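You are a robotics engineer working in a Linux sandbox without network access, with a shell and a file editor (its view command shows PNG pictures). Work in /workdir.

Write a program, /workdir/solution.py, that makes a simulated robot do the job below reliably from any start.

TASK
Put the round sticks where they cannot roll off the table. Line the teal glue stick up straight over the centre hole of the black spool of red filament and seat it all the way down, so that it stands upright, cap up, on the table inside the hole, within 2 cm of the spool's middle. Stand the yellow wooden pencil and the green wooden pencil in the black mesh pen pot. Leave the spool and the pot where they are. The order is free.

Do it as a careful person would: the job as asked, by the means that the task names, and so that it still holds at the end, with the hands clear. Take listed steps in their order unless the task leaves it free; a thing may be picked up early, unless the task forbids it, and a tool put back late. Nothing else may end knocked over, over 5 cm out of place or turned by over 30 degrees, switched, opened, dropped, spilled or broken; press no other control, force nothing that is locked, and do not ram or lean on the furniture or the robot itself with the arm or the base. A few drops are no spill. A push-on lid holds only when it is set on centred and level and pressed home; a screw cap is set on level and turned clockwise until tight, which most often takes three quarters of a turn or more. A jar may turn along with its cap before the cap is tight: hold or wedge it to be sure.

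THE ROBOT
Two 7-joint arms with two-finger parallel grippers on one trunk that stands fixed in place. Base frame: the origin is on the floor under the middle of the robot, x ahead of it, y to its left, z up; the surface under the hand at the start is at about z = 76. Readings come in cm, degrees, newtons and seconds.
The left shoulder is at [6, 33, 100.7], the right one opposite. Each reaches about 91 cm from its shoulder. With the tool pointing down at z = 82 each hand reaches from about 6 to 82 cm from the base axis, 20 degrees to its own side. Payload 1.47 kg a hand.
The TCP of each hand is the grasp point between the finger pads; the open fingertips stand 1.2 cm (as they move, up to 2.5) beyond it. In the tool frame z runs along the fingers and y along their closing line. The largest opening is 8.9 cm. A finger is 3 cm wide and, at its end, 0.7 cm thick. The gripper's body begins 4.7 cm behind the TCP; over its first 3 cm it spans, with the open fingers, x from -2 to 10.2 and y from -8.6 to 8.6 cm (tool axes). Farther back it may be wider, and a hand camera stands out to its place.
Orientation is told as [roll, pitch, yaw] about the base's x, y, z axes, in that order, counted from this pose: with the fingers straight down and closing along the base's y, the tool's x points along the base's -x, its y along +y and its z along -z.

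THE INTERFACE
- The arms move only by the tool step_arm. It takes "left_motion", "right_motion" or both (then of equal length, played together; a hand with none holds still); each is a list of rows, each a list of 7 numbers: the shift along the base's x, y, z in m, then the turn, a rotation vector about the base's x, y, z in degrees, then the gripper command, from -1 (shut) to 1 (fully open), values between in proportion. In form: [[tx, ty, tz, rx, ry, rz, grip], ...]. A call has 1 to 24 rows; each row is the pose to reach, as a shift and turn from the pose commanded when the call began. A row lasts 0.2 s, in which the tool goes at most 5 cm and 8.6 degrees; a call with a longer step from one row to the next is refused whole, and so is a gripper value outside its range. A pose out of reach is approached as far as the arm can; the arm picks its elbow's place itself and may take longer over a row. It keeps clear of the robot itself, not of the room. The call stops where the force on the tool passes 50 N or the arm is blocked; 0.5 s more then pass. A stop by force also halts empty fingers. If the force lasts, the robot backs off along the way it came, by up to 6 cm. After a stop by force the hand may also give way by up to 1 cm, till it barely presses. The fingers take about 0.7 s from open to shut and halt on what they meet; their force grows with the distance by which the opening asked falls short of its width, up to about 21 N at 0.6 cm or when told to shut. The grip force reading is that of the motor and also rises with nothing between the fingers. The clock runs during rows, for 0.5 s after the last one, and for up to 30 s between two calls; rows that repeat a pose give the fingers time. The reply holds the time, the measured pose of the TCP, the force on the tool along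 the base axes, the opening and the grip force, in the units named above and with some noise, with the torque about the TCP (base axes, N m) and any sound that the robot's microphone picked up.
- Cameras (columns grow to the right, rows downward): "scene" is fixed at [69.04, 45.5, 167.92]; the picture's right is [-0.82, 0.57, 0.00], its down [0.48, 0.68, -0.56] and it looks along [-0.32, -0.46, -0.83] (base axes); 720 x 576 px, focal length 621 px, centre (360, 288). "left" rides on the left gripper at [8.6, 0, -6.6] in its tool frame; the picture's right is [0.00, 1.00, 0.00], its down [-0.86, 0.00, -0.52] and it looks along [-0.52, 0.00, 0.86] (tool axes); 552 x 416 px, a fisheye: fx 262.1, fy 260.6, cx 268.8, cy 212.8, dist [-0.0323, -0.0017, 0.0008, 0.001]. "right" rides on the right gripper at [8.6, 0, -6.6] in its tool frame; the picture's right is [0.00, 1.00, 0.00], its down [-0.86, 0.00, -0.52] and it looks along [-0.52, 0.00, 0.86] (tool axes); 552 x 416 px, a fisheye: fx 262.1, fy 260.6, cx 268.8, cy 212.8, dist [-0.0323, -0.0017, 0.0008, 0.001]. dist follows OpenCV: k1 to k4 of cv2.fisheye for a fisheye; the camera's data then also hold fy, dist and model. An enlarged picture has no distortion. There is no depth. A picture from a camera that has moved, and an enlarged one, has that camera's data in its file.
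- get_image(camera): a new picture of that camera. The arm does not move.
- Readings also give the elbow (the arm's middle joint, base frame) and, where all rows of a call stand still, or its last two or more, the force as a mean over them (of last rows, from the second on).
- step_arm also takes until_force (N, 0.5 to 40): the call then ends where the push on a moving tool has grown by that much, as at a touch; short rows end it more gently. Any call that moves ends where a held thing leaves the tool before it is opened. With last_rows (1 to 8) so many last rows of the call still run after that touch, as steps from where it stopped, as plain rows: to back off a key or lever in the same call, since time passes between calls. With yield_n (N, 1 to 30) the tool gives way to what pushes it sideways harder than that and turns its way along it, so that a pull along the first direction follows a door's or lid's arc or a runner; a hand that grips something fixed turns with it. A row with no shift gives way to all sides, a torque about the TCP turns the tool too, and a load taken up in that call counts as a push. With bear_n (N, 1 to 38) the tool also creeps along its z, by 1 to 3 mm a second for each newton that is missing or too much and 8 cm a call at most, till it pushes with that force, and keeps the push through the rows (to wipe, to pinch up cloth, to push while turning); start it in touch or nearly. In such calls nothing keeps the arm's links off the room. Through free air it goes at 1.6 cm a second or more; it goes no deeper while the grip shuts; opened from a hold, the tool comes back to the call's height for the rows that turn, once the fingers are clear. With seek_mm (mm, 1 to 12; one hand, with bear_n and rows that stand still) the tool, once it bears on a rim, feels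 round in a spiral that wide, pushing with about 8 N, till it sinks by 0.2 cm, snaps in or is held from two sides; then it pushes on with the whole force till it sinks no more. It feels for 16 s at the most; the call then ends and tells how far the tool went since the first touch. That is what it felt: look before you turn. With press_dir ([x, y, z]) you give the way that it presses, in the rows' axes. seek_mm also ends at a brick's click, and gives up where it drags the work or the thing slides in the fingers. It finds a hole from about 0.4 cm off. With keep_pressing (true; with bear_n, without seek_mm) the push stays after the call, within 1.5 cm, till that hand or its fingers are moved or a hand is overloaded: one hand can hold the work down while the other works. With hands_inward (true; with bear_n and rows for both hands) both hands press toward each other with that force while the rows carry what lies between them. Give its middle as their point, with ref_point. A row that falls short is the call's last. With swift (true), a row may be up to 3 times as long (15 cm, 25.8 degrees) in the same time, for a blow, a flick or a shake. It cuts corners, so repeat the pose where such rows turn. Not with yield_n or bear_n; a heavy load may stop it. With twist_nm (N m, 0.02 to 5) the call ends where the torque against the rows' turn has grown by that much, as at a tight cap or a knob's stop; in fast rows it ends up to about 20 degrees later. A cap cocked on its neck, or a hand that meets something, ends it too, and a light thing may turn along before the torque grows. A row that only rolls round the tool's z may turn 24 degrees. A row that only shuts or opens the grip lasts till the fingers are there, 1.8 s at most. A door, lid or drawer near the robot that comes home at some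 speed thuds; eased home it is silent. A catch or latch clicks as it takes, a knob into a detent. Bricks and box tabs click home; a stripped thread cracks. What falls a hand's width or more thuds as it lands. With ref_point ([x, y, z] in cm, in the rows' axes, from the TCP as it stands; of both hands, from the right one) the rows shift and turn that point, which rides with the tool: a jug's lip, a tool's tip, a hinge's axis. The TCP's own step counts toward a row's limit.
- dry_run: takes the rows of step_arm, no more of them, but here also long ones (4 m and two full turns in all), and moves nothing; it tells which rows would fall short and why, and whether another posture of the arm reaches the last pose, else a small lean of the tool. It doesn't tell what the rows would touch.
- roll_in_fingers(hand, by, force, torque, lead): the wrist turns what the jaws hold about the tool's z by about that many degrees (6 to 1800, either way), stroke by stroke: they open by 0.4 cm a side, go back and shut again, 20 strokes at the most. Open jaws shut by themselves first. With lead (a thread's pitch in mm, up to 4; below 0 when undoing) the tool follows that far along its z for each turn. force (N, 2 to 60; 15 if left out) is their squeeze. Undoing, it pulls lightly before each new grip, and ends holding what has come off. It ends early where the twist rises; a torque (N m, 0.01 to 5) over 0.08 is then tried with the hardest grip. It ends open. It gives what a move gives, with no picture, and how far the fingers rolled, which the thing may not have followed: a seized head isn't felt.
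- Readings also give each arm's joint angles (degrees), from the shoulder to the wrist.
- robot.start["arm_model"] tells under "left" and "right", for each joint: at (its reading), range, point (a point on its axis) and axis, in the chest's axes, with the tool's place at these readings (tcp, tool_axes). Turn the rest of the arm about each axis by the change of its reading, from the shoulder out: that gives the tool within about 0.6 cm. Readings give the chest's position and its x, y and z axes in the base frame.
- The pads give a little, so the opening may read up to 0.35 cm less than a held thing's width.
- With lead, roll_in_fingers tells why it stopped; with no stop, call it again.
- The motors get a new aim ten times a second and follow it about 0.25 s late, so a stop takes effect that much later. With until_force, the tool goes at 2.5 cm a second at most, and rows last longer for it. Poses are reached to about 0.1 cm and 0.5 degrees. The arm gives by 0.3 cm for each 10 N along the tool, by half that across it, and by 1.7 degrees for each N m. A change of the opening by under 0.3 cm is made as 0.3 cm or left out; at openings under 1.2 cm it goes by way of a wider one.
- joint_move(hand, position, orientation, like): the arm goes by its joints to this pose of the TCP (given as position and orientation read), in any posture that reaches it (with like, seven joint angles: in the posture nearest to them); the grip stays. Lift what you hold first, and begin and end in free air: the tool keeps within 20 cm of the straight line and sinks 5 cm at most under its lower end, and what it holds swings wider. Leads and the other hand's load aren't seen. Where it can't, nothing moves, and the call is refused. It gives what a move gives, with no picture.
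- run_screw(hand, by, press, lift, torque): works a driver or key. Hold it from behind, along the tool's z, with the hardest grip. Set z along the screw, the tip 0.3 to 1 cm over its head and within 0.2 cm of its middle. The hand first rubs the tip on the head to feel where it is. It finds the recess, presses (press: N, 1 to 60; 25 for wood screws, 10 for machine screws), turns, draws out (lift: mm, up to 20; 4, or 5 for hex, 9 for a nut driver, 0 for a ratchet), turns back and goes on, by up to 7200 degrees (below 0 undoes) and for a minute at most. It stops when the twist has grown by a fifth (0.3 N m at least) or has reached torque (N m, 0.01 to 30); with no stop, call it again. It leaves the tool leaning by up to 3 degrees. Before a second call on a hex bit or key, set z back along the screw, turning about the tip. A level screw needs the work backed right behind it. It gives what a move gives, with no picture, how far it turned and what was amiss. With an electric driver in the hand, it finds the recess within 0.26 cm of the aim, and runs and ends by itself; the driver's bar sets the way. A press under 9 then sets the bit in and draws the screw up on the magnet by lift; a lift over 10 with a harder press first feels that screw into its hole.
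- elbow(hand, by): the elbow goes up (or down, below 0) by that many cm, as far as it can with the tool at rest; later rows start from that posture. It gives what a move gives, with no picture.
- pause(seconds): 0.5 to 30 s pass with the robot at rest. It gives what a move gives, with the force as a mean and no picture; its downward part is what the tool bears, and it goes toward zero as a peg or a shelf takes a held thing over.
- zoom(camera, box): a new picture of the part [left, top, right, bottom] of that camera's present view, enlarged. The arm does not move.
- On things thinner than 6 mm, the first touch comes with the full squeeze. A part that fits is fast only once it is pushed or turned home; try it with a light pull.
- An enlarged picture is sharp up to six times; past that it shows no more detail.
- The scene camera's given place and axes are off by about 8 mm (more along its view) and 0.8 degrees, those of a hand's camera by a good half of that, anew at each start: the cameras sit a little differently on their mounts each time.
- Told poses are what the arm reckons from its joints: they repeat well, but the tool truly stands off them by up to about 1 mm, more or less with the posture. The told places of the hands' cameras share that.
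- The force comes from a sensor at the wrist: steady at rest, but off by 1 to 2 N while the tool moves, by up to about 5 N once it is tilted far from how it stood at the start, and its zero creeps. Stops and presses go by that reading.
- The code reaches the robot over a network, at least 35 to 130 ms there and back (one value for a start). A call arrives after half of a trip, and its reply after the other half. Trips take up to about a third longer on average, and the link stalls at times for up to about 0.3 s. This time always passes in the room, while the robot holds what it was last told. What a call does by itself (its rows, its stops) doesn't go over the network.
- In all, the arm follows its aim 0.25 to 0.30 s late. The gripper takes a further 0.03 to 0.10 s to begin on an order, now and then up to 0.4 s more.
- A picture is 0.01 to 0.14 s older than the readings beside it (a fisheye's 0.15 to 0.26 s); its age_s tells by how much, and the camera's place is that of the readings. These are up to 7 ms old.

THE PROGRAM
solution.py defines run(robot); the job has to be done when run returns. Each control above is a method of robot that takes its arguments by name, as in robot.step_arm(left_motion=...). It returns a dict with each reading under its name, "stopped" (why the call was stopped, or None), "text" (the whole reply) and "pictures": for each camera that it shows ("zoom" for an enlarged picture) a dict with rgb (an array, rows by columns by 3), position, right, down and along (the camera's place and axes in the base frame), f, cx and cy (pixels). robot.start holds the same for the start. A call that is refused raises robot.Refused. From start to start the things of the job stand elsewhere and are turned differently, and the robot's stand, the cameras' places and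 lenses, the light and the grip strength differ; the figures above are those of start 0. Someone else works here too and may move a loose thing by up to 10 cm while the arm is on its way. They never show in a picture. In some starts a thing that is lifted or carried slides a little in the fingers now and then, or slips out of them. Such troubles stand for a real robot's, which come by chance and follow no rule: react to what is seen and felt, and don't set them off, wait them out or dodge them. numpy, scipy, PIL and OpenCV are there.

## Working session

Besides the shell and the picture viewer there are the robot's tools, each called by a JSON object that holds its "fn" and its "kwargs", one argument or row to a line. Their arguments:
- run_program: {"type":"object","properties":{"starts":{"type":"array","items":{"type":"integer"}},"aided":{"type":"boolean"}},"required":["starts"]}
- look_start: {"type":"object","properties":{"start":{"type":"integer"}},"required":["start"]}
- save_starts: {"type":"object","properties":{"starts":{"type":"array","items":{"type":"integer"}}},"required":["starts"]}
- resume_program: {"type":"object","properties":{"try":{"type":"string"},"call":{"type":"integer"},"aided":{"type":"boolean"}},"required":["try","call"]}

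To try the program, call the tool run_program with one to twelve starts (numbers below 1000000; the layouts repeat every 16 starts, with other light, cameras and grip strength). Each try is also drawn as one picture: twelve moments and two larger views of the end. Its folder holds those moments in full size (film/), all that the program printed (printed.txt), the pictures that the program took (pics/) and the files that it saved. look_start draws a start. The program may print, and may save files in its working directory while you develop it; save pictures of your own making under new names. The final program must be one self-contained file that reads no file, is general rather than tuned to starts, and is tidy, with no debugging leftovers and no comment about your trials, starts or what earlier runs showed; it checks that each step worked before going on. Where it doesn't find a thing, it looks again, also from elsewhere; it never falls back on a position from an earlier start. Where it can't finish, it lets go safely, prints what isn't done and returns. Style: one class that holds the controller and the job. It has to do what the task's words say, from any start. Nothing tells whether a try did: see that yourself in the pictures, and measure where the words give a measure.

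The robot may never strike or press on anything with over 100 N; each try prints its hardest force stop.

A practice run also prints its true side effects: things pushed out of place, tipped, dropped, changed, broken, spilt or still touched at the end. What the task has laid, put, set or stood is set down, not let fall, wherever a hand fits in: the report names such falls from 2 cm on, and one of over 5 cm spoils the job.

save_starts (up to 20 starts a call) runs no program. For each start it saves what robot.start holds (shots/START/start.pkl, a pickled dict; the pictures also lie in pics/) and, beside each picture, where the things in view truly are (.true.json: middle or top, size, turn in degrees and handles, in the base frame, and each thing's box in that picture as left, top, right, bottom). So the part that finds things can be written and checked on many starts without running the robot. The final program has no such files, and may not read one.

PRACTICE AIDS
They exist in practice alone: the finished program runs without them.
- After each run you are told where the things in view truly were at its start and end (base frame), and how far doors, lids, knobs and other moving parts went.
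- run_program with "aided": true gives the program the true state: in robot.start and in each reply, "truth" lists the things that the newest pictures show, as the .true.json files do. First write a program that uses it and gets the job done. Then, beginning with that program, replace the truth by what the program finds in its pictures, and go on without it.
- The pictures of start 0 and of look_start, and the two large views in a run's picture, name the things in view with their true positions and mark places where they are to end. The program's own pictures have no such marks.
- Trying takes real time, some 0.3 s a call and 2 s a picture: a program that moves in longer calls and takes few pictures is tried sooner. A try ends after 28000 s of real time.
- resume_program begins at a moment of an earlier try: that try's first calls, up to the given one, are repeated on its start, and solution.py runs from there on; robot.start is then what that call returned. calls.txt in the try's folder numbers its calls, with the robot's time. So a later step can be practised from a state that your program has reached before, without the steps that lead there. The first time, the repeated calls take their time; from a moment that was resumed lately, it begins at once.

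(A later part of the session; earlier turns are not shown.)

View /tmp/m_scene_2.png

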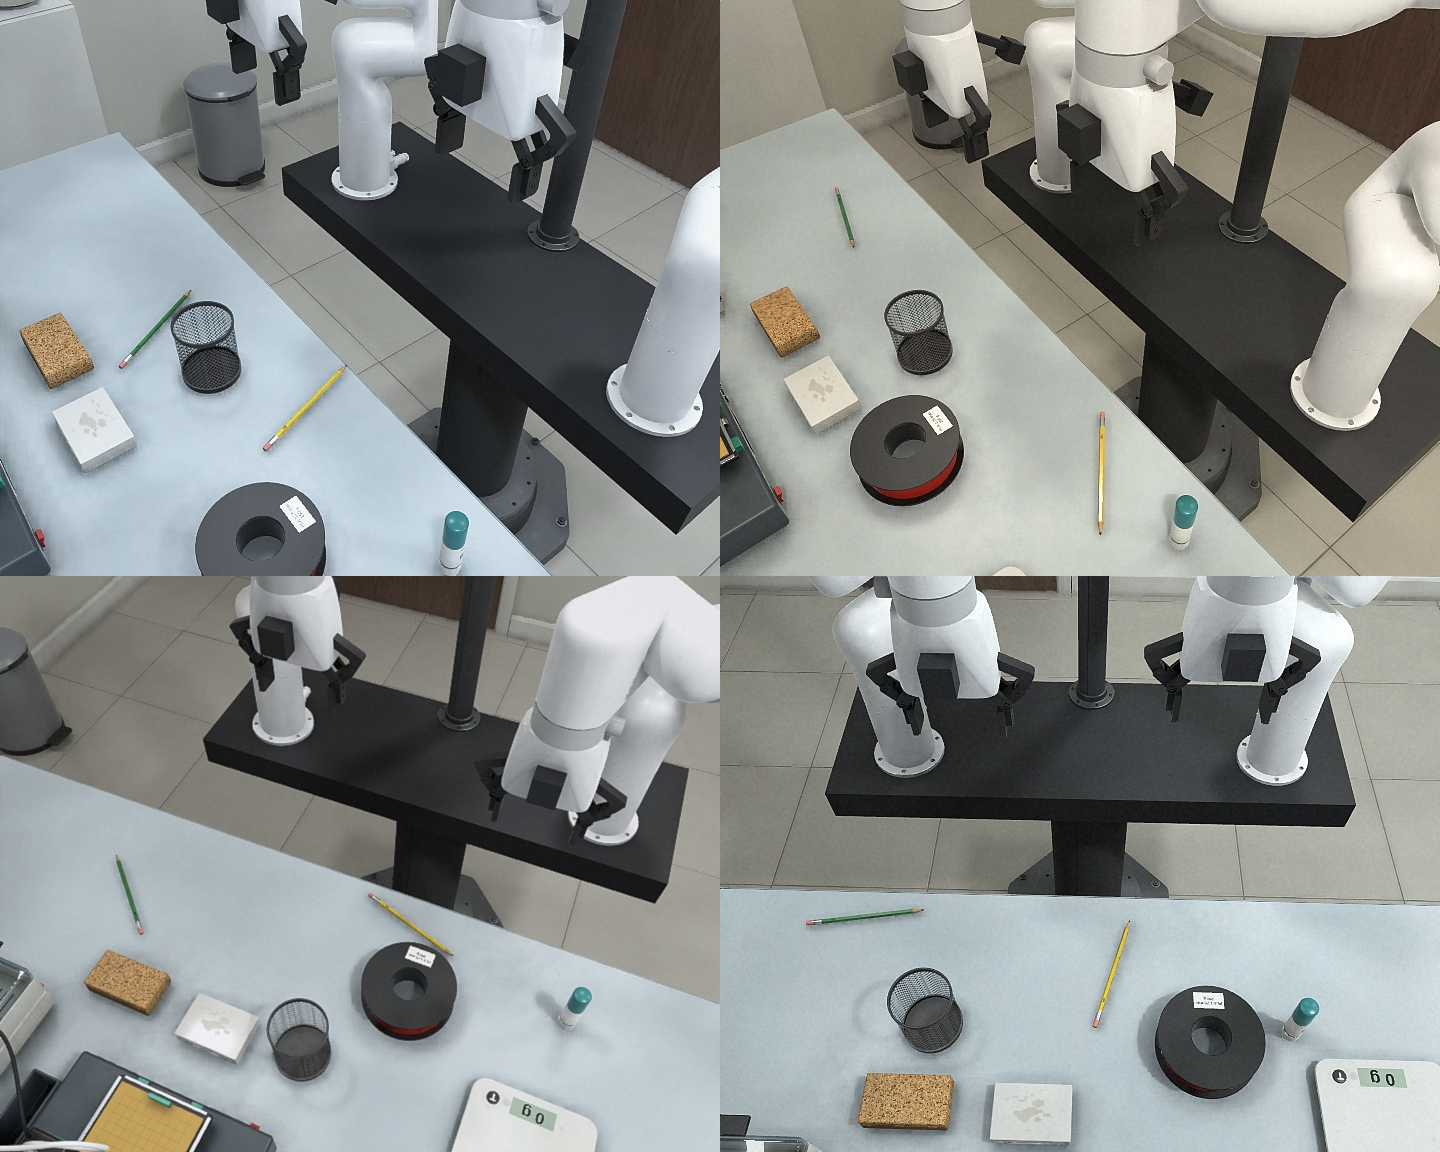

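View /tmp/m_scene_3.png

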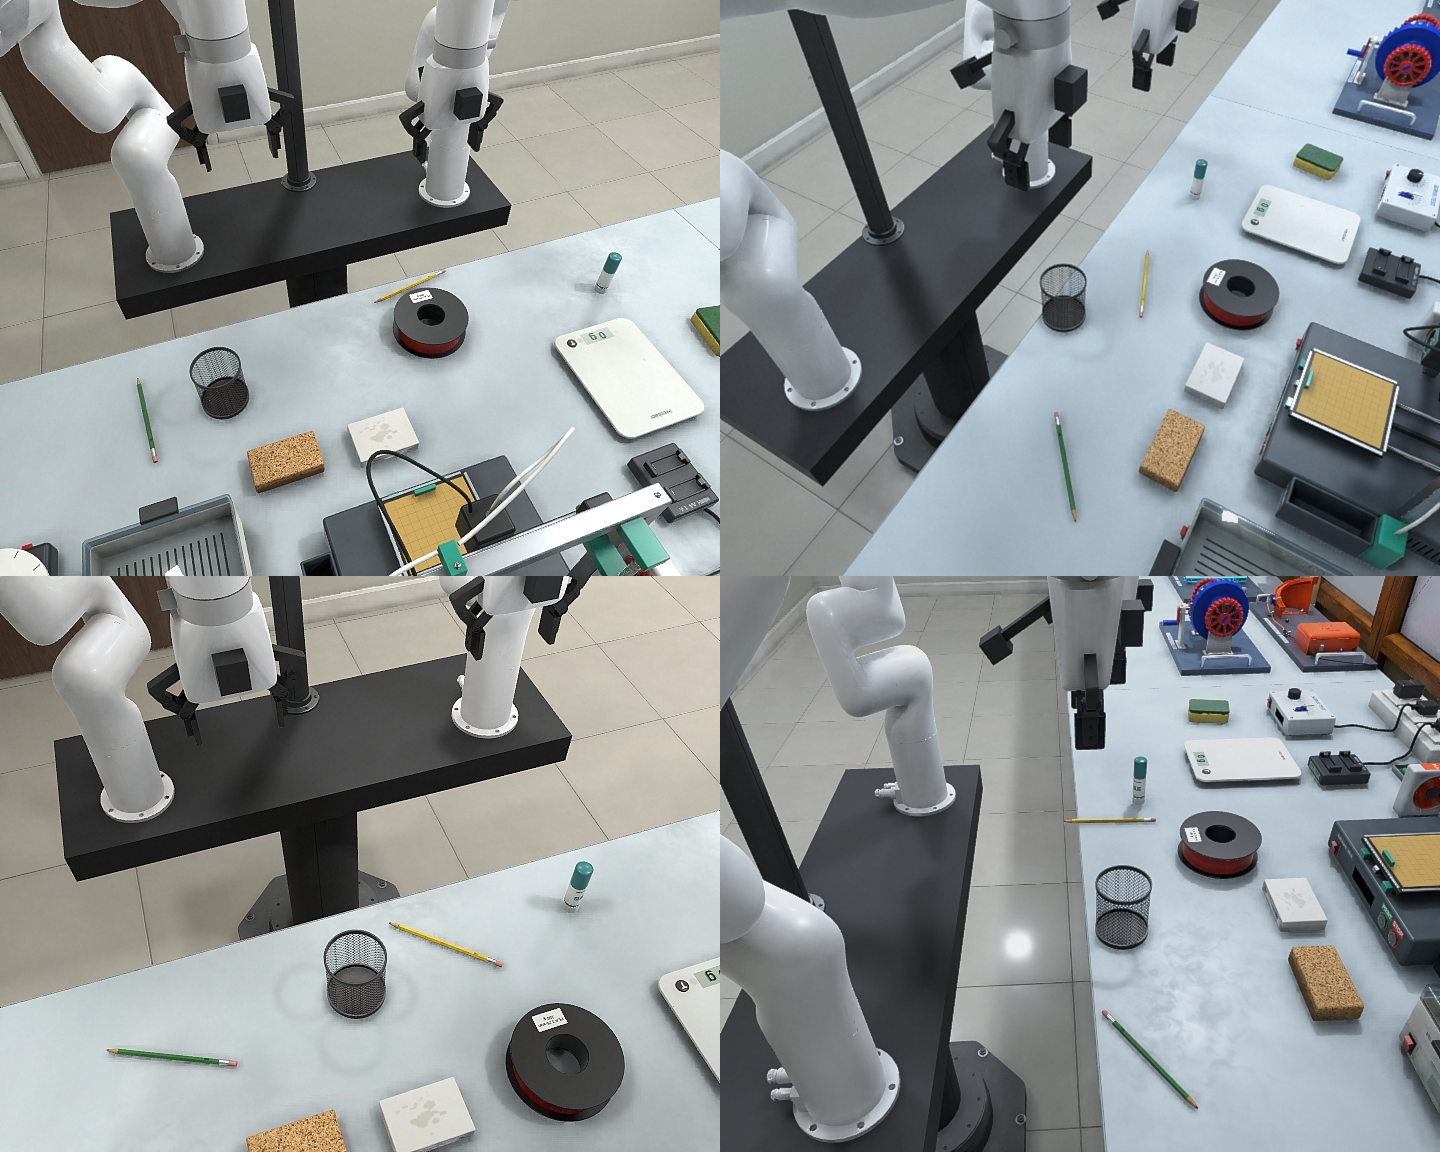

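View /tmp/m_left_0.png

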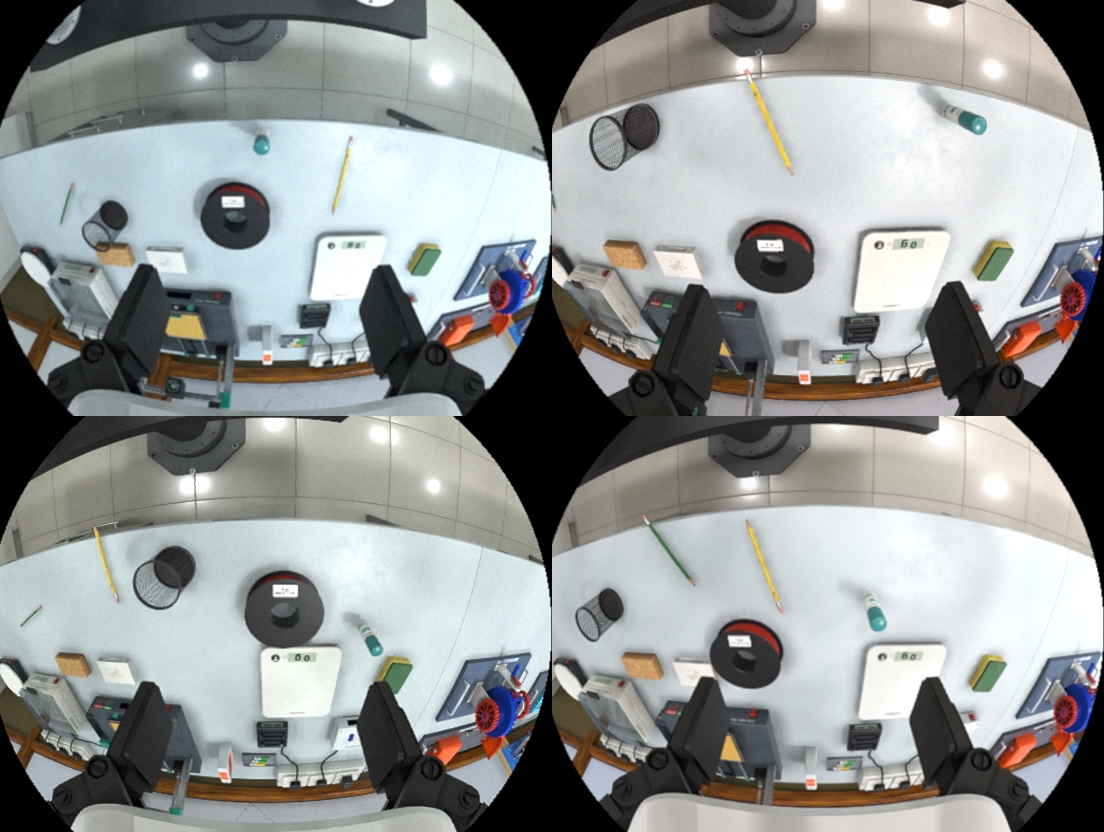

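```bash
mkdir -p /workdir/dev && cd /workdir && cat > dev/base.py <<'EOF'
import numpy as np, pickle, time
from scipy.spatial.transform import Rotation as Rot
R0=np.diag([-1.,1.,-1.])
def rot(e): return Rot.from_euler('xyz',e,degrees=True).as_matrix()@R0
class B:
    def __init__(s,robot):
        s.r=robot; s.st=robot.start; s.grip={'left':1.,'right':1.}
    def pose(s,h): return np.array(s.st[h+'_position']), rot(s.st[h+'_orientation'])
    def rows(s,h,p,R,step=4.0,ang=7.5,g=None):
        p0,Ra=s.pose(h); d=np.array(p)-p0; rv=np.degrees(Rot.from_matrix(R@Ra.T).as_rotvec())
        n=max(1,int(np.ceil(max(np.linalg.norm(d)/step,np.linalg.norm(rv)/ang))))
        return [list(d*k/n/100)+list(rv*k/n)+[s.grip[h]] for k in range(1,n+1)]
    def move(s,h,p,R=None,step=4.0,**kw):
        if R is None: R=s.pose(h)[1]
        for _ in range(4):
            rows=s.rows(h,p,R,step)
            s.st=s.r.step_arm(**{h+'_motion':[[float(x) for x in r] for r in rows[:24]]},**kw)
            if len(rows)<=24 or s.st['stopped']: break
        return s.st
    def setgrip(s,h,gap):
        s.grip[h]=float(np.clip(gap/8.89*2-1,-1,1))
        s.st=s.r.step_arm(**{h+'_motion':[[0,0,0,0,0,0,s.grip[h]]]})
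    def show(s,h,tag=''):
        print(tag,'t',s.st['time_s'],s.st[h+'_position'],s.st[h+'_orientation'],'F',s.st[h+'_force'],'gap',s.st[h+'_finger_gap'],'gf',s.st[h+'_gripper_force'],s.st[h+'_joint angles'],'stop',s.st['stopped'],list(s.st.get('pictures',{})))
EOF
cat dev/base.py > solution.py; cat >> solution.py <<'EOF'
def run(robot):
    b=B(robot); h='left'
    print(dir(robot))
    print(robot.start.keys())
    b.move(h,[40,13.2,95],rot([0,0,0])); b.show(h,'above glue'); print(b.st['text']); print(b.st.keys())
    r=robot.get_image(camera=h); print(r['text']); print({k:v for k,v in r['pictures'][h].items() if k!='rgb'})
    r=robot.zoom(camera=h,box=[130,60,410,300]); print(r['text']); print({k:(v if k!='rgb' else v.shape) for k,v in r['pictures']['zoom'].items()})
    r=robot.zoom(camera=h,box=[0,0,552,416]); print({k:(v if k!='rgb' else v.shape) for k,v in r['pictures']['zoom'].items()})
    b.move(h,[56.5,7.6,92]); b.show(h,'above spool'); robot.get_image(camera=h)
    r=robot.dry_run(left_motion=[[0,0,0,0,0,-90,1]]); print(r)
    r=robot.dry_run(left_motion=[[0,0,0,0,0,90,1],[0,0,0,0,0,179,1],[.4,0,0,0,0,179,1]]); print(r)
    b.move(h,[50,-8,92]); robot.get_image(camera=h)
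    for gap,pitch in ((8.89,0),(5,0),(3,0),(0.8,0),(0.8,20),(0.8,40),(0.8,-20)):
        b.move(h,[46,-8,82],rot([0,pitch,0])); b.setgrip(h,gap); b.show(h,f'gap {gap} {pitch}')
        b.move(h,[46,-8,76.5],rot([0,pitch,0]),step=0.4,until_force=3); b.show(h,'  touch')
        b.st=robot.pause(seconds=0.5); b.show(h,'  rest')
        if gap==3: print(b.st['text'])
    b.move(h,[46,-8,90],rot([0,0,0]))
    robot.get_image(camera=h)
    b.move(h,[40,20,110],rot([0,0,0]))
    h='right'
    b.move(h,[57.3,-23.2,97],rot([0,0,0])); robot.get_image(camera=h)
    b.move(h,[50,-30,100],rot([0,-65,30])); b.show(h,'tilted'); robot.get_image(camera=h)
    robot.get_image(camera='scene'); robot.get_image(camera='left')
    r=robot.joint_move(hand=h,position=[50,-35,100],orientation=[0,0,-150]); print(r['text'])
EOF
```

```text
(no output)
```

{"fn": "run_program", "kwargs": {
  "starts": [0],
  "aided": true
}}

```text
start 0: the program ran to its end; ended at 67 s after 48 calls; force stops 0; side effects: none; picture: runs/002_start0/film.png
truly, at the start (base frame, cm): glue stick middle [39.6, 13.2, 80.8], turned 163.0 degrees; table near end top [55.0, -2.0, 76.0], turned -90.0 degrees; pencil middle [48.1, 29.0, 76.4], turned -6.0 degrees; pen pot middle [57.3, -23.2, 80.9], turned -143.0 degrees; pencil middle [54.5, -40.1, 76.4], turned -42.0 degrees; filament spool middle [56.5, 7.6, 78.2], turned -90.0 degrees
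truly, at the end (base frame, cm): glue stick middle [39.6, 13.2, 80.8], turned 163.0 degrees; table near end top [55.0, -2.0, 76.0], turned -90.0 degrees; pencil middle [48.1, 29.0, 76.4], turned -6.0 degrees; pen pot middle [57.3, -23.2, 80.9], turned -143.0 degrees; pencil middle [54.5, -40.1, 76.4], turned -42.0 degrees; sanding block middle [69.0, -27.0, 77.5], turned -90.0 degrees; filament dryer switch middle [75.2, -38.0, 78.5], turned to -12.0 degrees (shut -12.0, open 12.0); filament spool middle [56.5, 7.6, 78.2], turned -90.0 degrees; filament dryer lid middle [84.6, -45.0, 86.5], turned to -0.0 degrees (shut 0.0, open 105.0); printed bearing block middle [70.0, -11.0, 77.1], turned -90.0 degrees; printer stop key middle [80.9, -21.0, 79.0], slid to -0.0 (shut 0.0, open 0.2); parts scale tare button middle [64.4, 28.5, 77.9], slid to -0.0 (shut 0.0, open 0.2); print key middle [80.9, -17.5, 79.0], slid to -0.0 (shut 0.0, open 0.2); turntable switch middle [70.2, -64.5, 78.1], turned to -12.0 degrees (shut -12.0, open 12.0); filament dryer middle [85.0, -45.0, 80.2], turned -90.0 degrees
truly, parts that move: parts scale tare button slides from 0 (shut) to 2 (open) mm: -0 at the start, -0 to -0 on the way, -0 at the end; printer switch turns from -12 (shut) to 12 (open) degrees: -12 at the start, -12 to -12 on the way, -12 at the end; print key slides from 0 (shut) to 2 (open) mm: -0 at the start, -0 to -0 on the way, -0 at the end; bed carriage slides from 0 (shut) to 130 (open) mm: 0 at the start, 0 to 0 on the way, 0 at the end; printer stop key slides from 0 (shut) to 2 (open) mm: -0 at the start, -0 to -0 on the way, -0 at the end; print head slides from -60 (shut) to 60 (open) mm: 0 at the start, 0 to 0 on the way, 0 at the end; filament dryer switch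 turns from -12 (shut) to 12 (open) degrees: -12 at the start, -12 to -12 on the way, -12 at the end; filament dryer lid turns from 0 (shut) to 105 (open) degrees: -0 at the start, -0 to -0 on the way, -0 at the end
[46.03, -8.01, 78.85] [0.1, 20.1, 0.1] F [-0.6, -0.3, 0.8] gap 0.82 gf 0.1 [49.7, 44.6, -12.4, 82.0, 22.5, 71.7, -150.7] stop stopped in row 10 (left hand): the force on the tool changed by as much as was asked; the commanded pose now lies on the row's line, as far along as the tool got []
  rest t 37.3 [46.03, -8.0, 78.85] [0.0, 20.1, 0.1] F [-0.3, -0.3, 0.2] gap 0.82 gf 0.1 [49.8, 44.6, -12.4, 82.0, 22.5, 71.6, -150.7] stop None []
gap 0.8 40 t 39.4 [45.93, -8.03, 81.99] [-0.4, 40.0, -0.6] F [0.1, -0.4, 0.0] gap 0.82 gf 0.1 [38.6, 61.1, -5.9, 50.4, 26.9, 102.7, -148.5] stop None []
  touch t 42.0 [45.99, -7.99, 78.86] [0.2, 39.7, 0.2] F [0.4, -0.1, 1.0] gap 0.82 gf 0.1 [38.5, 63.3, -5.4, 51.4, 26.4, 99.5, -148.9] stop stopped in row 10 (left hand): the force on the tool changed by as much as was asked; the commanded pose now lies on the row's line, as far along as the tool got []
  rest t 43.1 [45.99, -7.99, 78.86] [0.2, 39.7, 0.2] F [0.4, -0.3, 0.5] gap 0.82 gf 0.1 [38.5, 63.2, -5.5, 51.5, 26.4, 99.4, -149.0] stop None []
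gap 0.8 -20 t 46.2 [46.02, -8.01, 82.0] [0.3, -19.5, -0.2] F [0.0, 0.2, -0.6] gap 0.82 gf 0.1 [76.3, 26.8, -28.6, 116.4, -6.2, 27.7, -123.3] stop None []
  touch t 48.9 [46.01, -8.02, 78.85] [0.0, -19.9, -0.1] F [-0.4, 0.4, 0.2] gap 0.82 gf 0.0 [74.8, 30.5, -27.0, 117.0, -6.0, 23.0, -122.2] stop stopped in row 10 (left hand): the force on the tool changed by as much as was asked; the commanded pose now lies on the row's line, as far along as the tool got []
  rest t 50.0 [46.01, -8.02, 78.85] [0.0, -19.9, -0.1] F [-0.6, 0.3, 0.2] gap 0.82 gf 0.0 [74.9, 30.5, -27.0, 117.1, -6.0, 22.9, -122.2] stop None []
tilted t 61.2 [49.94, -29.94, 100.04] [-0.1, -65.2, 30.3] F [-0.2, 0.5, -2.7] gap 8.89 gf 0.0 [-116.9, 58.7, 96.7, 150.8, -109.0, 1.3, -138.8] stop None []
time_s: 67.1
left_position: [39.95, 20.0, 109.98]
left_orientation: [0.2, -0.2, 0.0]
left_force: [-0.2, -0.2, -0.5]
left_moment: [0.02, -0.03, 0.01]
left_finger_gap: 0.82
left_gripper_force: 0.0
left_joint angles: [53.7, -24.8, -25.1, 116.6, -10.5, 86.2, -148.6]
left_elbow: [3.1, 40.8, 129.3]
right_position: [50.02, -35.06, 100.01]
right_orientation: [0.1, 0.3, -149.9]
right_force: [0.2, -0.3, -0.3]
right_moment: [0.04, 0.04, 0.0]
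right_finger_gap: 8.89
right_gripper_force: 0.0
right_joint angles: [-137.4, -53.3, 89.2, 86.0, -126.4, -92.9, 105.2]
right_elbow: [26.81, -21.02, 118.29]
chest position: [0.0, -0.01, 100.69]
chest axes: [[1.0, 0.0, 0.0], [0.0, 1.0, 0.0], [0.0, 0.0, 1.0]]
```

```bash
cd /workdir/runs/002_start0; ls . pics film; grep -v '^left_\|^right_\|^chest' printed.txt | cut -c1-900 | head -48; head -8 calls.txt | cut -c1-200
```

```text
.:
calls.txt
film
film.png
pics
printed.txt
solution.py

film:
00_0s.png
01_6s.png
02_12s.png
03_25s.png
04_30s.png
05_36s.png
06_42s.png
07_49s.png
08_54s.png
09_61s.png
10_67s.png
11_67s.png

pics:
000_left.json
000_left.png
000_right.json
000_right.png
000_scene.json
000_scene.png
002_left.json
002_left.png
003_zoom.json
003_zoom.png
004_zoom.json
004_zoom.png
006_left.json
006_left.png
011_left.json
011_left.png
048_left.json
048_left.png
052_right.json
052_right.png
055_right.json
055_right.png
056_scene.json
056_scene.png
057_left.json
057_left.png
['Refused', '__class__', '__delattr__', '__dict__', '__dir__', '__doc__', '__eq__', '__firstlineno__', '__format__', '__ge__', '__getattr__', '__getattribute__', '__getstate__', '__gt__', '__hash__', '__init__', '__init_subclass__', '__le__', '__lt__', '__module__', '__ne__', '__new__', '__reduce__', '__reduce_ex__', '__repr__', '__setattr__', '__sizeof__', '__static_attributes__', '__str__', '__subclasshook__', '__weakref__', '_answer', '_n', 'start']
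dict_keys(['stopped', 'text', 'time_s', 'left_position', 'left_orientation', 'left_force', 'left_moment', 'left_finger_gap', 'left_gripper_force', 'left_joint angles', 'left_elbow', 'right_position', 'right_orientation', 'right_force', 'right_moment', 'right_finger_gap', 'right_gripper_force', 'right_joint angles', 'right_elbow', 'chest position', 'chest axes', 'truth', 'pictures', 'arm_model'])
above glue t 2.0 [39.93, 13.24, 94.95] [0.1, 0.2, 0.0] F [-0.1, -0.2, -0.2] gap 8.89 gf 0.1 [59.8, -15.2, -27.8, 133.9, -8.1, 60.1, -143.1] stop None []
time_s: 2.0
left joints allow a turn about the tool's z of: [70.0, -330.0]
dict_keys(['stopped', 'text', 'time_s', 'left_position', 'left_orientation', 'left_force', 'left_moment', 'left_finger_gap', 'left_gripper_force', 'left_joint angles', 'left_elbow', 'right_position', 'right_orientation', 'right_force', 'right_moment', 'right_finger_gap', 'right_gripper_force', 'right_joint angles', 'right_elbow', "left joints allow a turn about the tool's z of", 'chest position', 'chest axes', 'truth', 'pictures'])
taken
{'position': array([ 31.26,  13.28, 101.59]), 'right': array([5.0e-04, 1.0e+00, 1.1e-03]), 'down': array([ 0.8568, -0.0009,  0.5155]), 'along': array([ 5.155e-01,  7.000e-04, -8.568e-01]), 'f': 262.1, 'cx': 268.8, 'cy': 212.8, 'fy': 260.6, 'dist': array([-0.0323, -0.0017,  0.0008,  0.001 ]), 'model': 'fisheye', 'age_s': 0.159}
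1.49 times; it has an f, cx and cy of its own
{'position': array([ 31.26,  13.28, 101.58]), 'right': array([5.e-04, 1.e+00, 9.e-04]), 'down': array([ 0.8566, -0.0009,  0.5159]), 'along': array([ 5.159e-01,  6.000e-04, -8.566e-01]), 'f': 389.5, 'cx': 272.7, 'cy': 350.7, 'age_s': 0.18, 'rgb': (552, 552, 3)}
{'position': array([ 31.25,  13.28, 101.58]), 'right': array([6.e-04, 1.e+00, 7.e-04]), 'down': array([ 8.564e-01, -8.000e-04,  5.163e-01]), 'along': array([ 5.163e-01,  3.000e-04, -8.564e-01]), 'f': 128.7, 'cx': 275.8, 'cy': 275.8, 'age_s': 0.177, 'rgb': (552, 552, 3)}
above spool t 4.1 [56.52, 7.55, 92.04] [0.0, 0.1, 0.0] F [-0.3, -0.3, -0.2] gap 8.89 gf 0.0 [53.8, 23.7, -31.9, 97.6, 13.8, 62.8, -162.4] stop None []
{'stopped': None, 'text': 'left hand would fall short: row 1 (row 1: joint 7 at its end (1 is at the shoulder); short by 0.0 cm and 27.0 degrees; another posture of the arm reaches the last pose)', 'left hand would fall short': 'row 1 (row 1: joint 7 at its end (1 is at the shoulder); short by 0.0 cm and 27.0 degrees; another posture of the arm reaches the last pose)', 'truth': [{'name': 'glue stick', 'centre': [39.6, 13.2, 80.8], 'size': [2.5, 2.4, 9.7], 'yaw': 163.0, 'tilt': 0, 'foot_top_z': [76.0, 85.7]}, {'name': 'table near end', 'top': [55.0, -2.0, 76.0], 'size': [124.0, 30.0], 'yaw': -90.0}, {'name': 'pencil', 'centre': [48.1, 29.0, 76.4], 'size': [17.2, 0.8, 0.8], 'yaw': -6.0, 'tilt': 0, 'foot_top_z': [76.0, 76.8]}, {'name': 'pen pot', 'centre': [57.3, -23.2, 80.9], 'size': [8.0, 8.0, 9.8], 'yaw': -143.0, 'tilt': 0, 'foot_top_z': [76.0, 85.8]}, {'name': 'pencil', 'centre': [54.5,
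{'stopped': None, 'text': 'left hand would fall short: row 3 (row 3: the arm is stretched; short by 24.9 cm and 0.0 degrees; no clear posture reaches the last pose from here)', 'left hand would fall short': 'row 3 (row 3: the arm is stretched; short by 24.9 cm and 0.0 degrees; no clear posture reaches the last pose from here)', 'truth': [{'name': 'glue stick', 'centre': [39.6, 13.2, 80.8], 'size': [2.5, 2.4, 9.7], 'yaw': 163.0, 'tilt': 0, 'foot_top_z': [76.0, 85.7]}, {'name': 'table near end', 'top': [55.0, -2.0, 76.0], 'size': [124.0, 30.0], 'yaw': -90.0}, {'name': 'pencil', 'centre': [48.1, 29.0, 76.4], 'size': [17.2, 0.8, 0.8], 'yaw': -6.0, 'tilt': 0, 'foot_top_z': [76.0, 76.8]}, {'name': 'pen pot', 'centre': [57.3, -23.2, 80.9], 'size': [8.0, 8.0, 9.8], 'yaw': -143.0, 'tilt': 0, 'foot_top_z': [76.0, 85.8]}, {'name': 'pencil', 'centre': [54.5, -40.1, 76.4], 'size': [17.2, 0.8, 0.8], '
gap 8.89 0 t 8.3 [45.91, -7.96, 81.92] [0.0, 0.0, 0.0] F [0.0, 0.1, -0.2] gap 8.89 gf 0.1 [67.6, 31.9, -25.1, 102.0, 17.1, 49.8, -145.4] stop None []
  touch t 11.8 [45.96, -8.02, 77.2] [0.0, 0.0, 0.0] F [0.4, -0.2, 0.3] gap 8.89 gf 0.0 [65.4, 36.7, -22.2, 102.7, 18.8, 44.3, -146.4] stop stopped in row 14 (left hand): the force on the tool changed by as much as was asked; the commanded pose now lies on the row's line, as far along as the tool got []
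  rest t 12.9 [45.96, -8.02, 77.2] [0.0, 0.0, 0.0] F [0.1, -0.3, -0.1] gap 8.89 gf 0.0 [65.4, 36.7, -22.2, 102.7, 18.8, 44.3, -146.5] stop None []
gap 5 0 t 15.2 [46.03, -7.99, 82.03] [0.0, 0.0, 0.0] F [-0.3, -0.3, -0.2] gap 4.99 gf 0.1 [65.8, 31.6, -23.2, 101.9, 15.7, 49.7, -144.5] stop None []
  touch t 18.1 [46.05, -8.07, 78.28] [0.0, 0.0, 0.0] F [-0.3, -0.4, 0.4] gap 4.99 gf 0.2 [65.4, 35.6, -22.4, 102.5, 18.1, 45.5, -146.1] stop stopped in row 12 (left hand): the force on the tool changed by as much as was asked; the commanded pose now lies on the row's line, as far along as the tool got []
  rest t 19.3 [46.06, -8.08, 78.28] [0.0, 0.0, 0.0] F [-0.6, -0.5, -0.2] gap 4.99 gf 0.0 [65.4, 35.6, -22.4, 102.5, 18.1, 45.5, -146.0] stop None []
gap 3 0 t 21.7 [45.99, -7.85, 81.97] [0.0, 0.0, 0.0] F [-0.1, -0.2, -0.2] gap 3.0 gf 0.2 [65.8, 31.4, -23.2, 102.3, 15.7, 49.5, -144.6] stop None []
  touch t 24.6 [45.98, -8.06, 78.46] [0.0, 0.0, 0.0] F [-0.2, -0.3, 0.3] gap 3.0 gf 0.1 [64.3, 35.0, -21.0, 102.6, 16.8, 45.5, -145.1] stop stopped in row 11 (left hand): the force on the tool changed by as much as was asked; the commanded pose now lies on the row's line, as far along as the tool got []
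  rest t 25.6 [45.98, -8.06, 78.46] [0.0, 0.0, 0.0] F [-0.1, 0.0, -0.2] gap 3.0 gf 0.0 [64.3, 35.0, -21.0, 102.6, 16.8, 45.5, -145.1] stop None []
time_s: 25.6
gap 0.8 0 t 27.6 [46.0, -7.93, 82.01] [-0.1, 0.0, 0.0] F [0.3, -0.3, -0.1] gap 0.82 gf 0.0 [64.5, 31.1, -21.7, 102.2, 14.6, 49.3, -143.9] stop None []
  touch t 30.3 [46.02, -8.05, 78.5] [0.0, 0.0, 0.0] F [-0.1, -0.1, 0.3] gap 0.82 gf 0.1 [63.1, 34.7, -19.6, 102.7, 15.7, 45.2, -144.4] stop stopped in row 11 (left hand): the force on the tool changed by as much as was asked; the commanded pose now lies on the row's line, as far along as the tool got []
  rest t 31.4 [46.02, -8.06, 78.5] [-0.1, 0.0, 0.0] F [-0.1, -0.2, -0.2] gap 0.82 gf 0.1 [63.1, 34.7, -19.6, 102.7, 15.7, 45.2, -144.5] stop None []
gap 0.8 20 t 33.6 [45.97, -7.91, 81.98] [0.0, 20.1, 0.1] F [0.0, -0.3, 0.0] gap 0.82 gf 0.1 [50.4, 41.8, -13.6, 81.5, 22.3, 75.0, -150.1] stop None []
  touch t 36.2 [46.03, -8.01, 78.85] [0.1, 20.1, 0.1] F [-0.6, -0.3, 0.8] gap 0.82 gf 0.1 [49.7, 44.6, -12.4, 82.0, 22.5, 71.7, -150.7] stop stopped in row 10 (left hand): the force on the tool changed by as much as was asked; the commanded pose now lies on the row's line, as far along as the tool got []
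  rest t 37.3 [46.03, -8.0, 78.85] [0.0, 20.1, 0.1] F [-0.3, -0.3, 0.2] gap 0.82 gf 0.1 [49.8, 44.6, -12.4, 82.0, 22.5, 71.6, -150.7] stop None []
gap 0.8 40 t 39.4 [45.93, -8.03, 81.99] [-0.4, 40.0, -0.6] F [0.1, -0.4, 0.0] gap 0.82 gf 0.1 [38.6, 61.1, -5.9, 50.4, 26.9, 102.7, -148.5] stop None []
  touch t 42.0 [45.99, -7.99, 78.86] [0.2, 39.7, 0.2] F [0.4, -0.1, 1.0] gap 0.82 gf 0.1 [38.5, 63.3, -5.4, 51.4, 26.4, 99.5, -148.9] stop stopped in row 10 (left hand): the force on the tool changed by as much as was asked; the commanded pose now lies on the row's line, as far along as the tool got []
  rest t 43.1 [45.99, -7.99, 78.86] [0.2, 39.7, 0.2] F [0.4, -0.3, 0.5] gap 0.82 gf 0.1 [38.5, 63.2, -5.5, 51.5, 26.4, 99.4, -149.0] stop None []
gap 0.8 -20 t 46.2 [46.02, -8.01, 82.0] [0.3, -19.5, -0.2] F [0.0, 0.2, -0.6] gap 0.82 gf 0.1 [76.3, 26.8, -28.6, 116.4, -6.2, 27.7, -123.3] stop None []
  touch t 48.9 [46.01, -8.02, 78.85] [0.0, -19.9, -0.1] F [-0.4, 0.4, 0.2] gap 0.82 gf 0.0 [74.8, 30.5, -27.0, 117.0, -6.0, 23.0, -122.2] stop stopped in row 10 (left hand): the force on the tool changed by as much as was asked; the commanded pose now lies on the row's line, as far along as the tool got []
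  rest t 50.0 [46.01, -8.02, 78.85] [0.0, -19.9, -0.1] F [-0.6, 0.3, 0.2] gap 0.82 gf 0.0 [74.9, 30.5, -27.0, 117.1, -6.0, 22.9, -122.2] stop None []
tilted t 61.2 [49.94, -29.94, 100.04] [-0.1, -65.2, 30.3] F [-0.2, 0.5, -2.7] gap 8.89 gf 0.0 [-116.9, 58.7, 96.7, 150.8, -109.0, 1.3, -138.8] stop None []
time_s: 67.1
1 2.0 s step_arm
2 2.1 s get_image
3 2.2 s zoom
4 2.3 s zoom
5 4.1 s step_arm
6 4.2 s get_image
7 4.3 s dry_run
8 4.4 s dry_run
```

```bash
cd /workdir; cat > dev/mont.py <<'EOF'
import sys
from PIL import Image
def mont(files,out,cols=2,scale=1.0):
    ims=[Image.open(f).convert('RGB') if isinstance(f,str) else Image.fromarray(f) for f in files]
    ims=[i.resize((int(i.width*scale),int(i.height*scale)),Image.LANCZOS) for i in ims]
    w=max(i.width for i in ims); h=max(i.height for i in ims)
    M=Image.new('RGB',(w*cols,h*((len(ims)+cols-1)//cols)))
    for k,i in enumerate(ims): M.paste(i,((k%cols)*w,(k//cols)*h))
    M.save(out)
if __name__=='__main__':
    mont(sys.argv[4:],sys.argv[1],int(sys.argv[2]),float(sys.argv[3]))
EOF
cd runs/002_start0/pics; python3 /workdir/dev/mont.py /tmp/a.png 3 1 002_left.png 006_left.png 011_left.png 048_left.png 052_right.png 055_right.png; python3 /workdir/dev/mont.py /tmp/b.png 2 1 003_zoom.png 056_scene.png
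```

```text
(no output)
```

View /tmp/a.png

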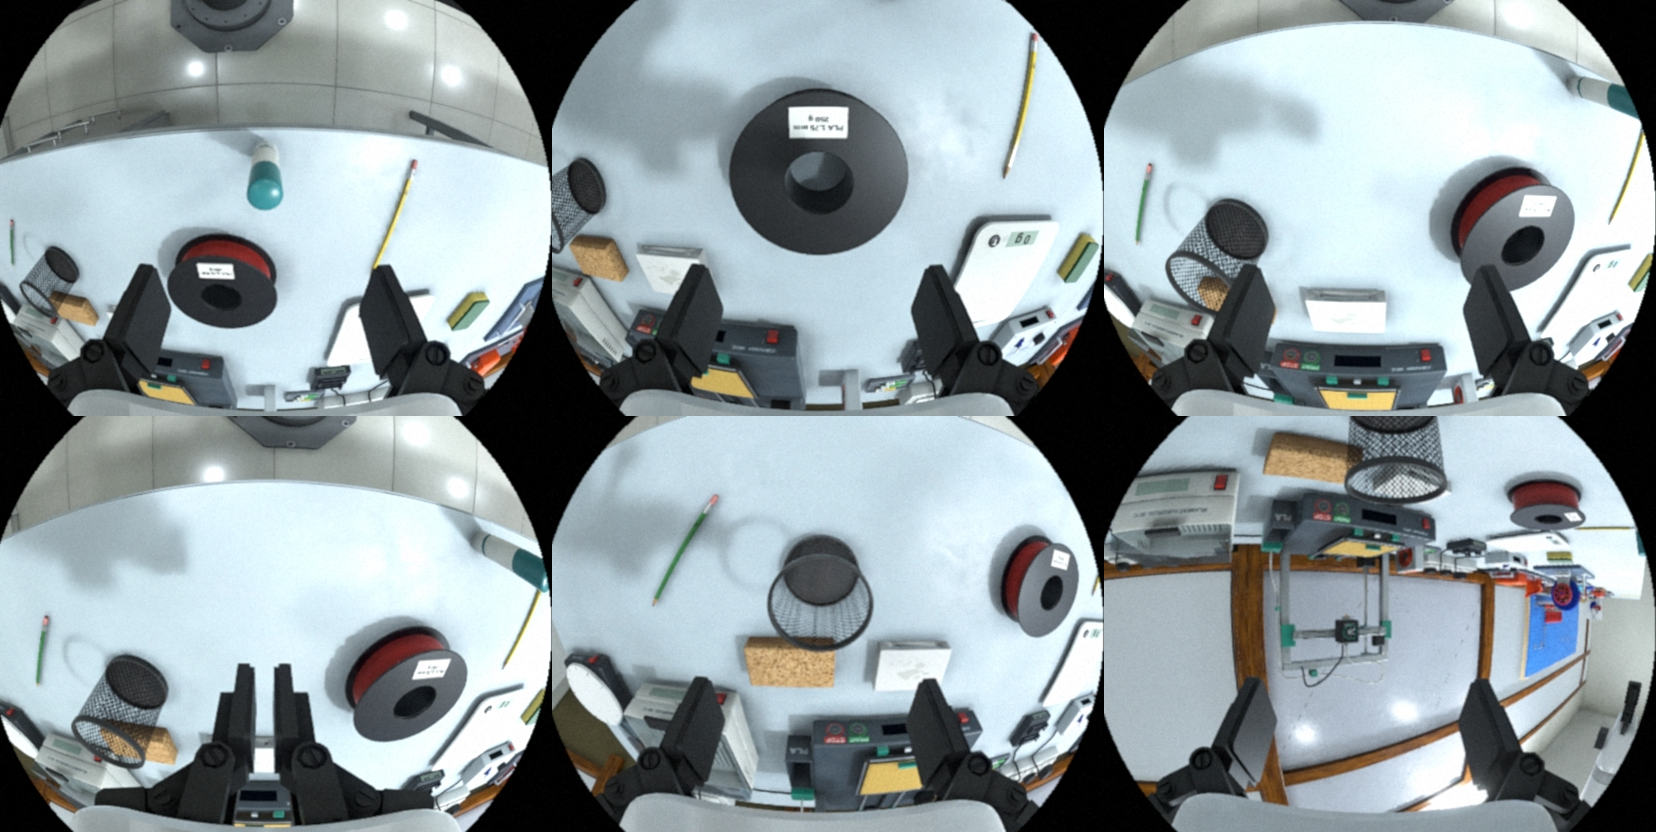

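View /tmp/b.png

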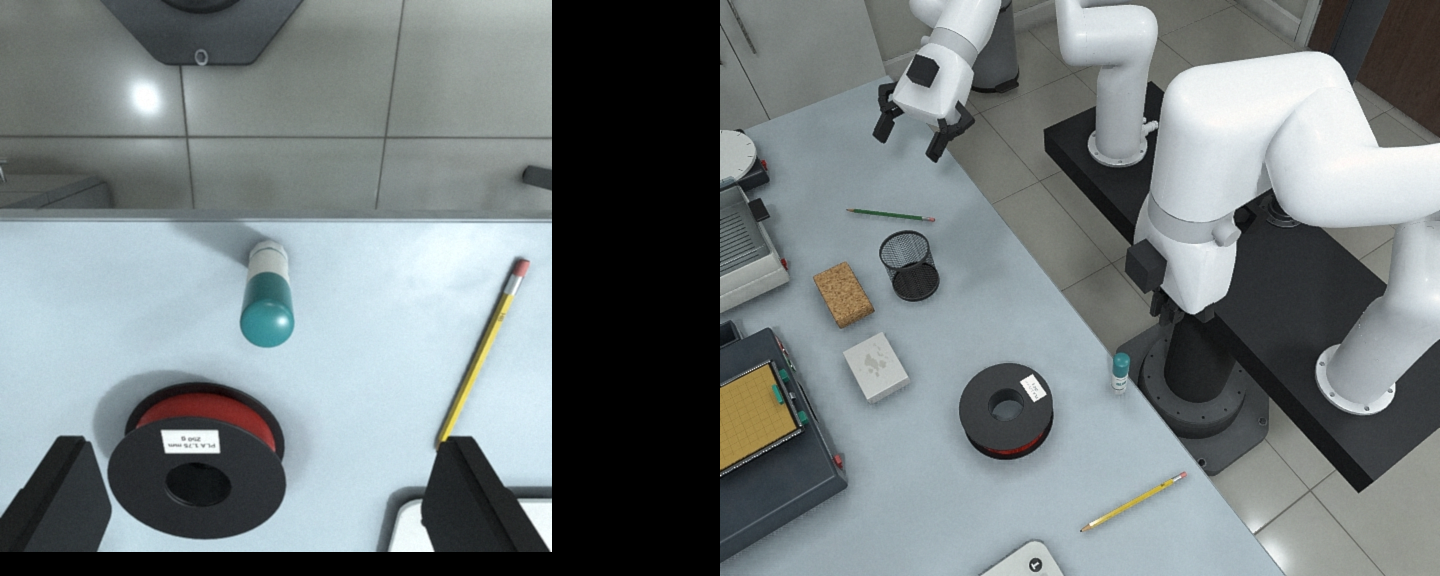

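```bash
cd /workdir; cat > dev/geo.py <<'EOF'
import numpy as np, cv2, pickle, json
from scipy.spatial.transform import Rotation as Rot
R0=np.diag([-1.,1.,-1.])
def rot(e): return Rot.from_euler('xyz',e,degrees=True).as_matrix()@R0
def proj(c,P):
    A=np.array([c['right'],c['down'],c['along']]); q=(np.asarray(P,float)-c['position'])@A.T
    if c.get('model')=='fisheye':
        r=np.hypot(q[...,0],q[...,1]); t=np.arctan2(r,q[...,2]); k=c['dist']
        s=t*(1+k[0]*t**2+k[1]*t**4+k[2]*t**6+k[3]*t**8)/np.maximum(r,1e-9)
        return np.stack([c['cx']+c['f']*s*q[...,0],c['cy']+c['fy']*s*q[...,1]],-1)
    return np.stack([c['cx']+c['f']*q[...,0]/q[...,2],c['cy']+c['f']*q[...,1]/q[...,2]],-1)
def ortho(c,O,U,V,ur,vr,res):
    u=np.arange(ur[0],ur[1],res); v=np.arange(vr[0],vr[1],res)
    P=np.asarray(O)+u[None,:,None]*np.asarray(U)+v[:,None,None]*np.asarray(V)
    m=proj(c,P).astype(np.float32)-0.5
    return cv2.remap(c['rgb'],m[...,0],m[...,1],cv2.INTER_CUBIC)
def grid(im,ur,vr,res,step=2):
    im=im.copy()
    for u in range(int(np.ceil(ur[0]/step))*step,int(ur[1])+1,step):
        x=int((u-ur[0])/res); cv2.line(im,(x,0),(x,im.shape[0]),(255,0,0) if u==0 else (0,160,255),1); cv2.putText(im,str(u),(x+1,10),0,0.35,(255,255,0),1)
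    for v in range(int(np.ceil(vr[0]/step))*step,int(vr[1])+1,step):
        y=int((v-vr[0])/res); cv2.line(im,(0,y),(im.shape[1],y),(255,0,0) if v==0 else (0,160,255),1); cv2.putText(im,str(v),(1,y-1),0,0.35,(255,255,0),1)
    return im
def load(i): return pickle.load(open(f'/workdir/shots/{i}/start.pkl','rb'))
def loadpic(p):
    c=json.load(open(p[:-4]+'.json')); c={k:(np.array(v) if isinstance(v,list) else v) for k,v in c.items()}
    c['rgb']=cv2.imread(p)[...,::-1].copy(); return c
EOF
cd dev; python3 -c "
from geo import *; from mont import mont
ims=[]
for i,h,ax in ((15,'right',0),(11,'right',1),(4,'right',0)):
    s=load(i); R=rot(s[h+'_orientation']); p=np.array(s[h+'_position'])
    im=ortho(s['pictures']['scene'],p,R[:,ax],R[:,2],(-13,13),(-20,5),0.05)
    ims.append(grid(im,(-13,13),(-20,5),0.05))
mont(ims,'/tmp/a.png',3)
"
```

```text
(no output)
```

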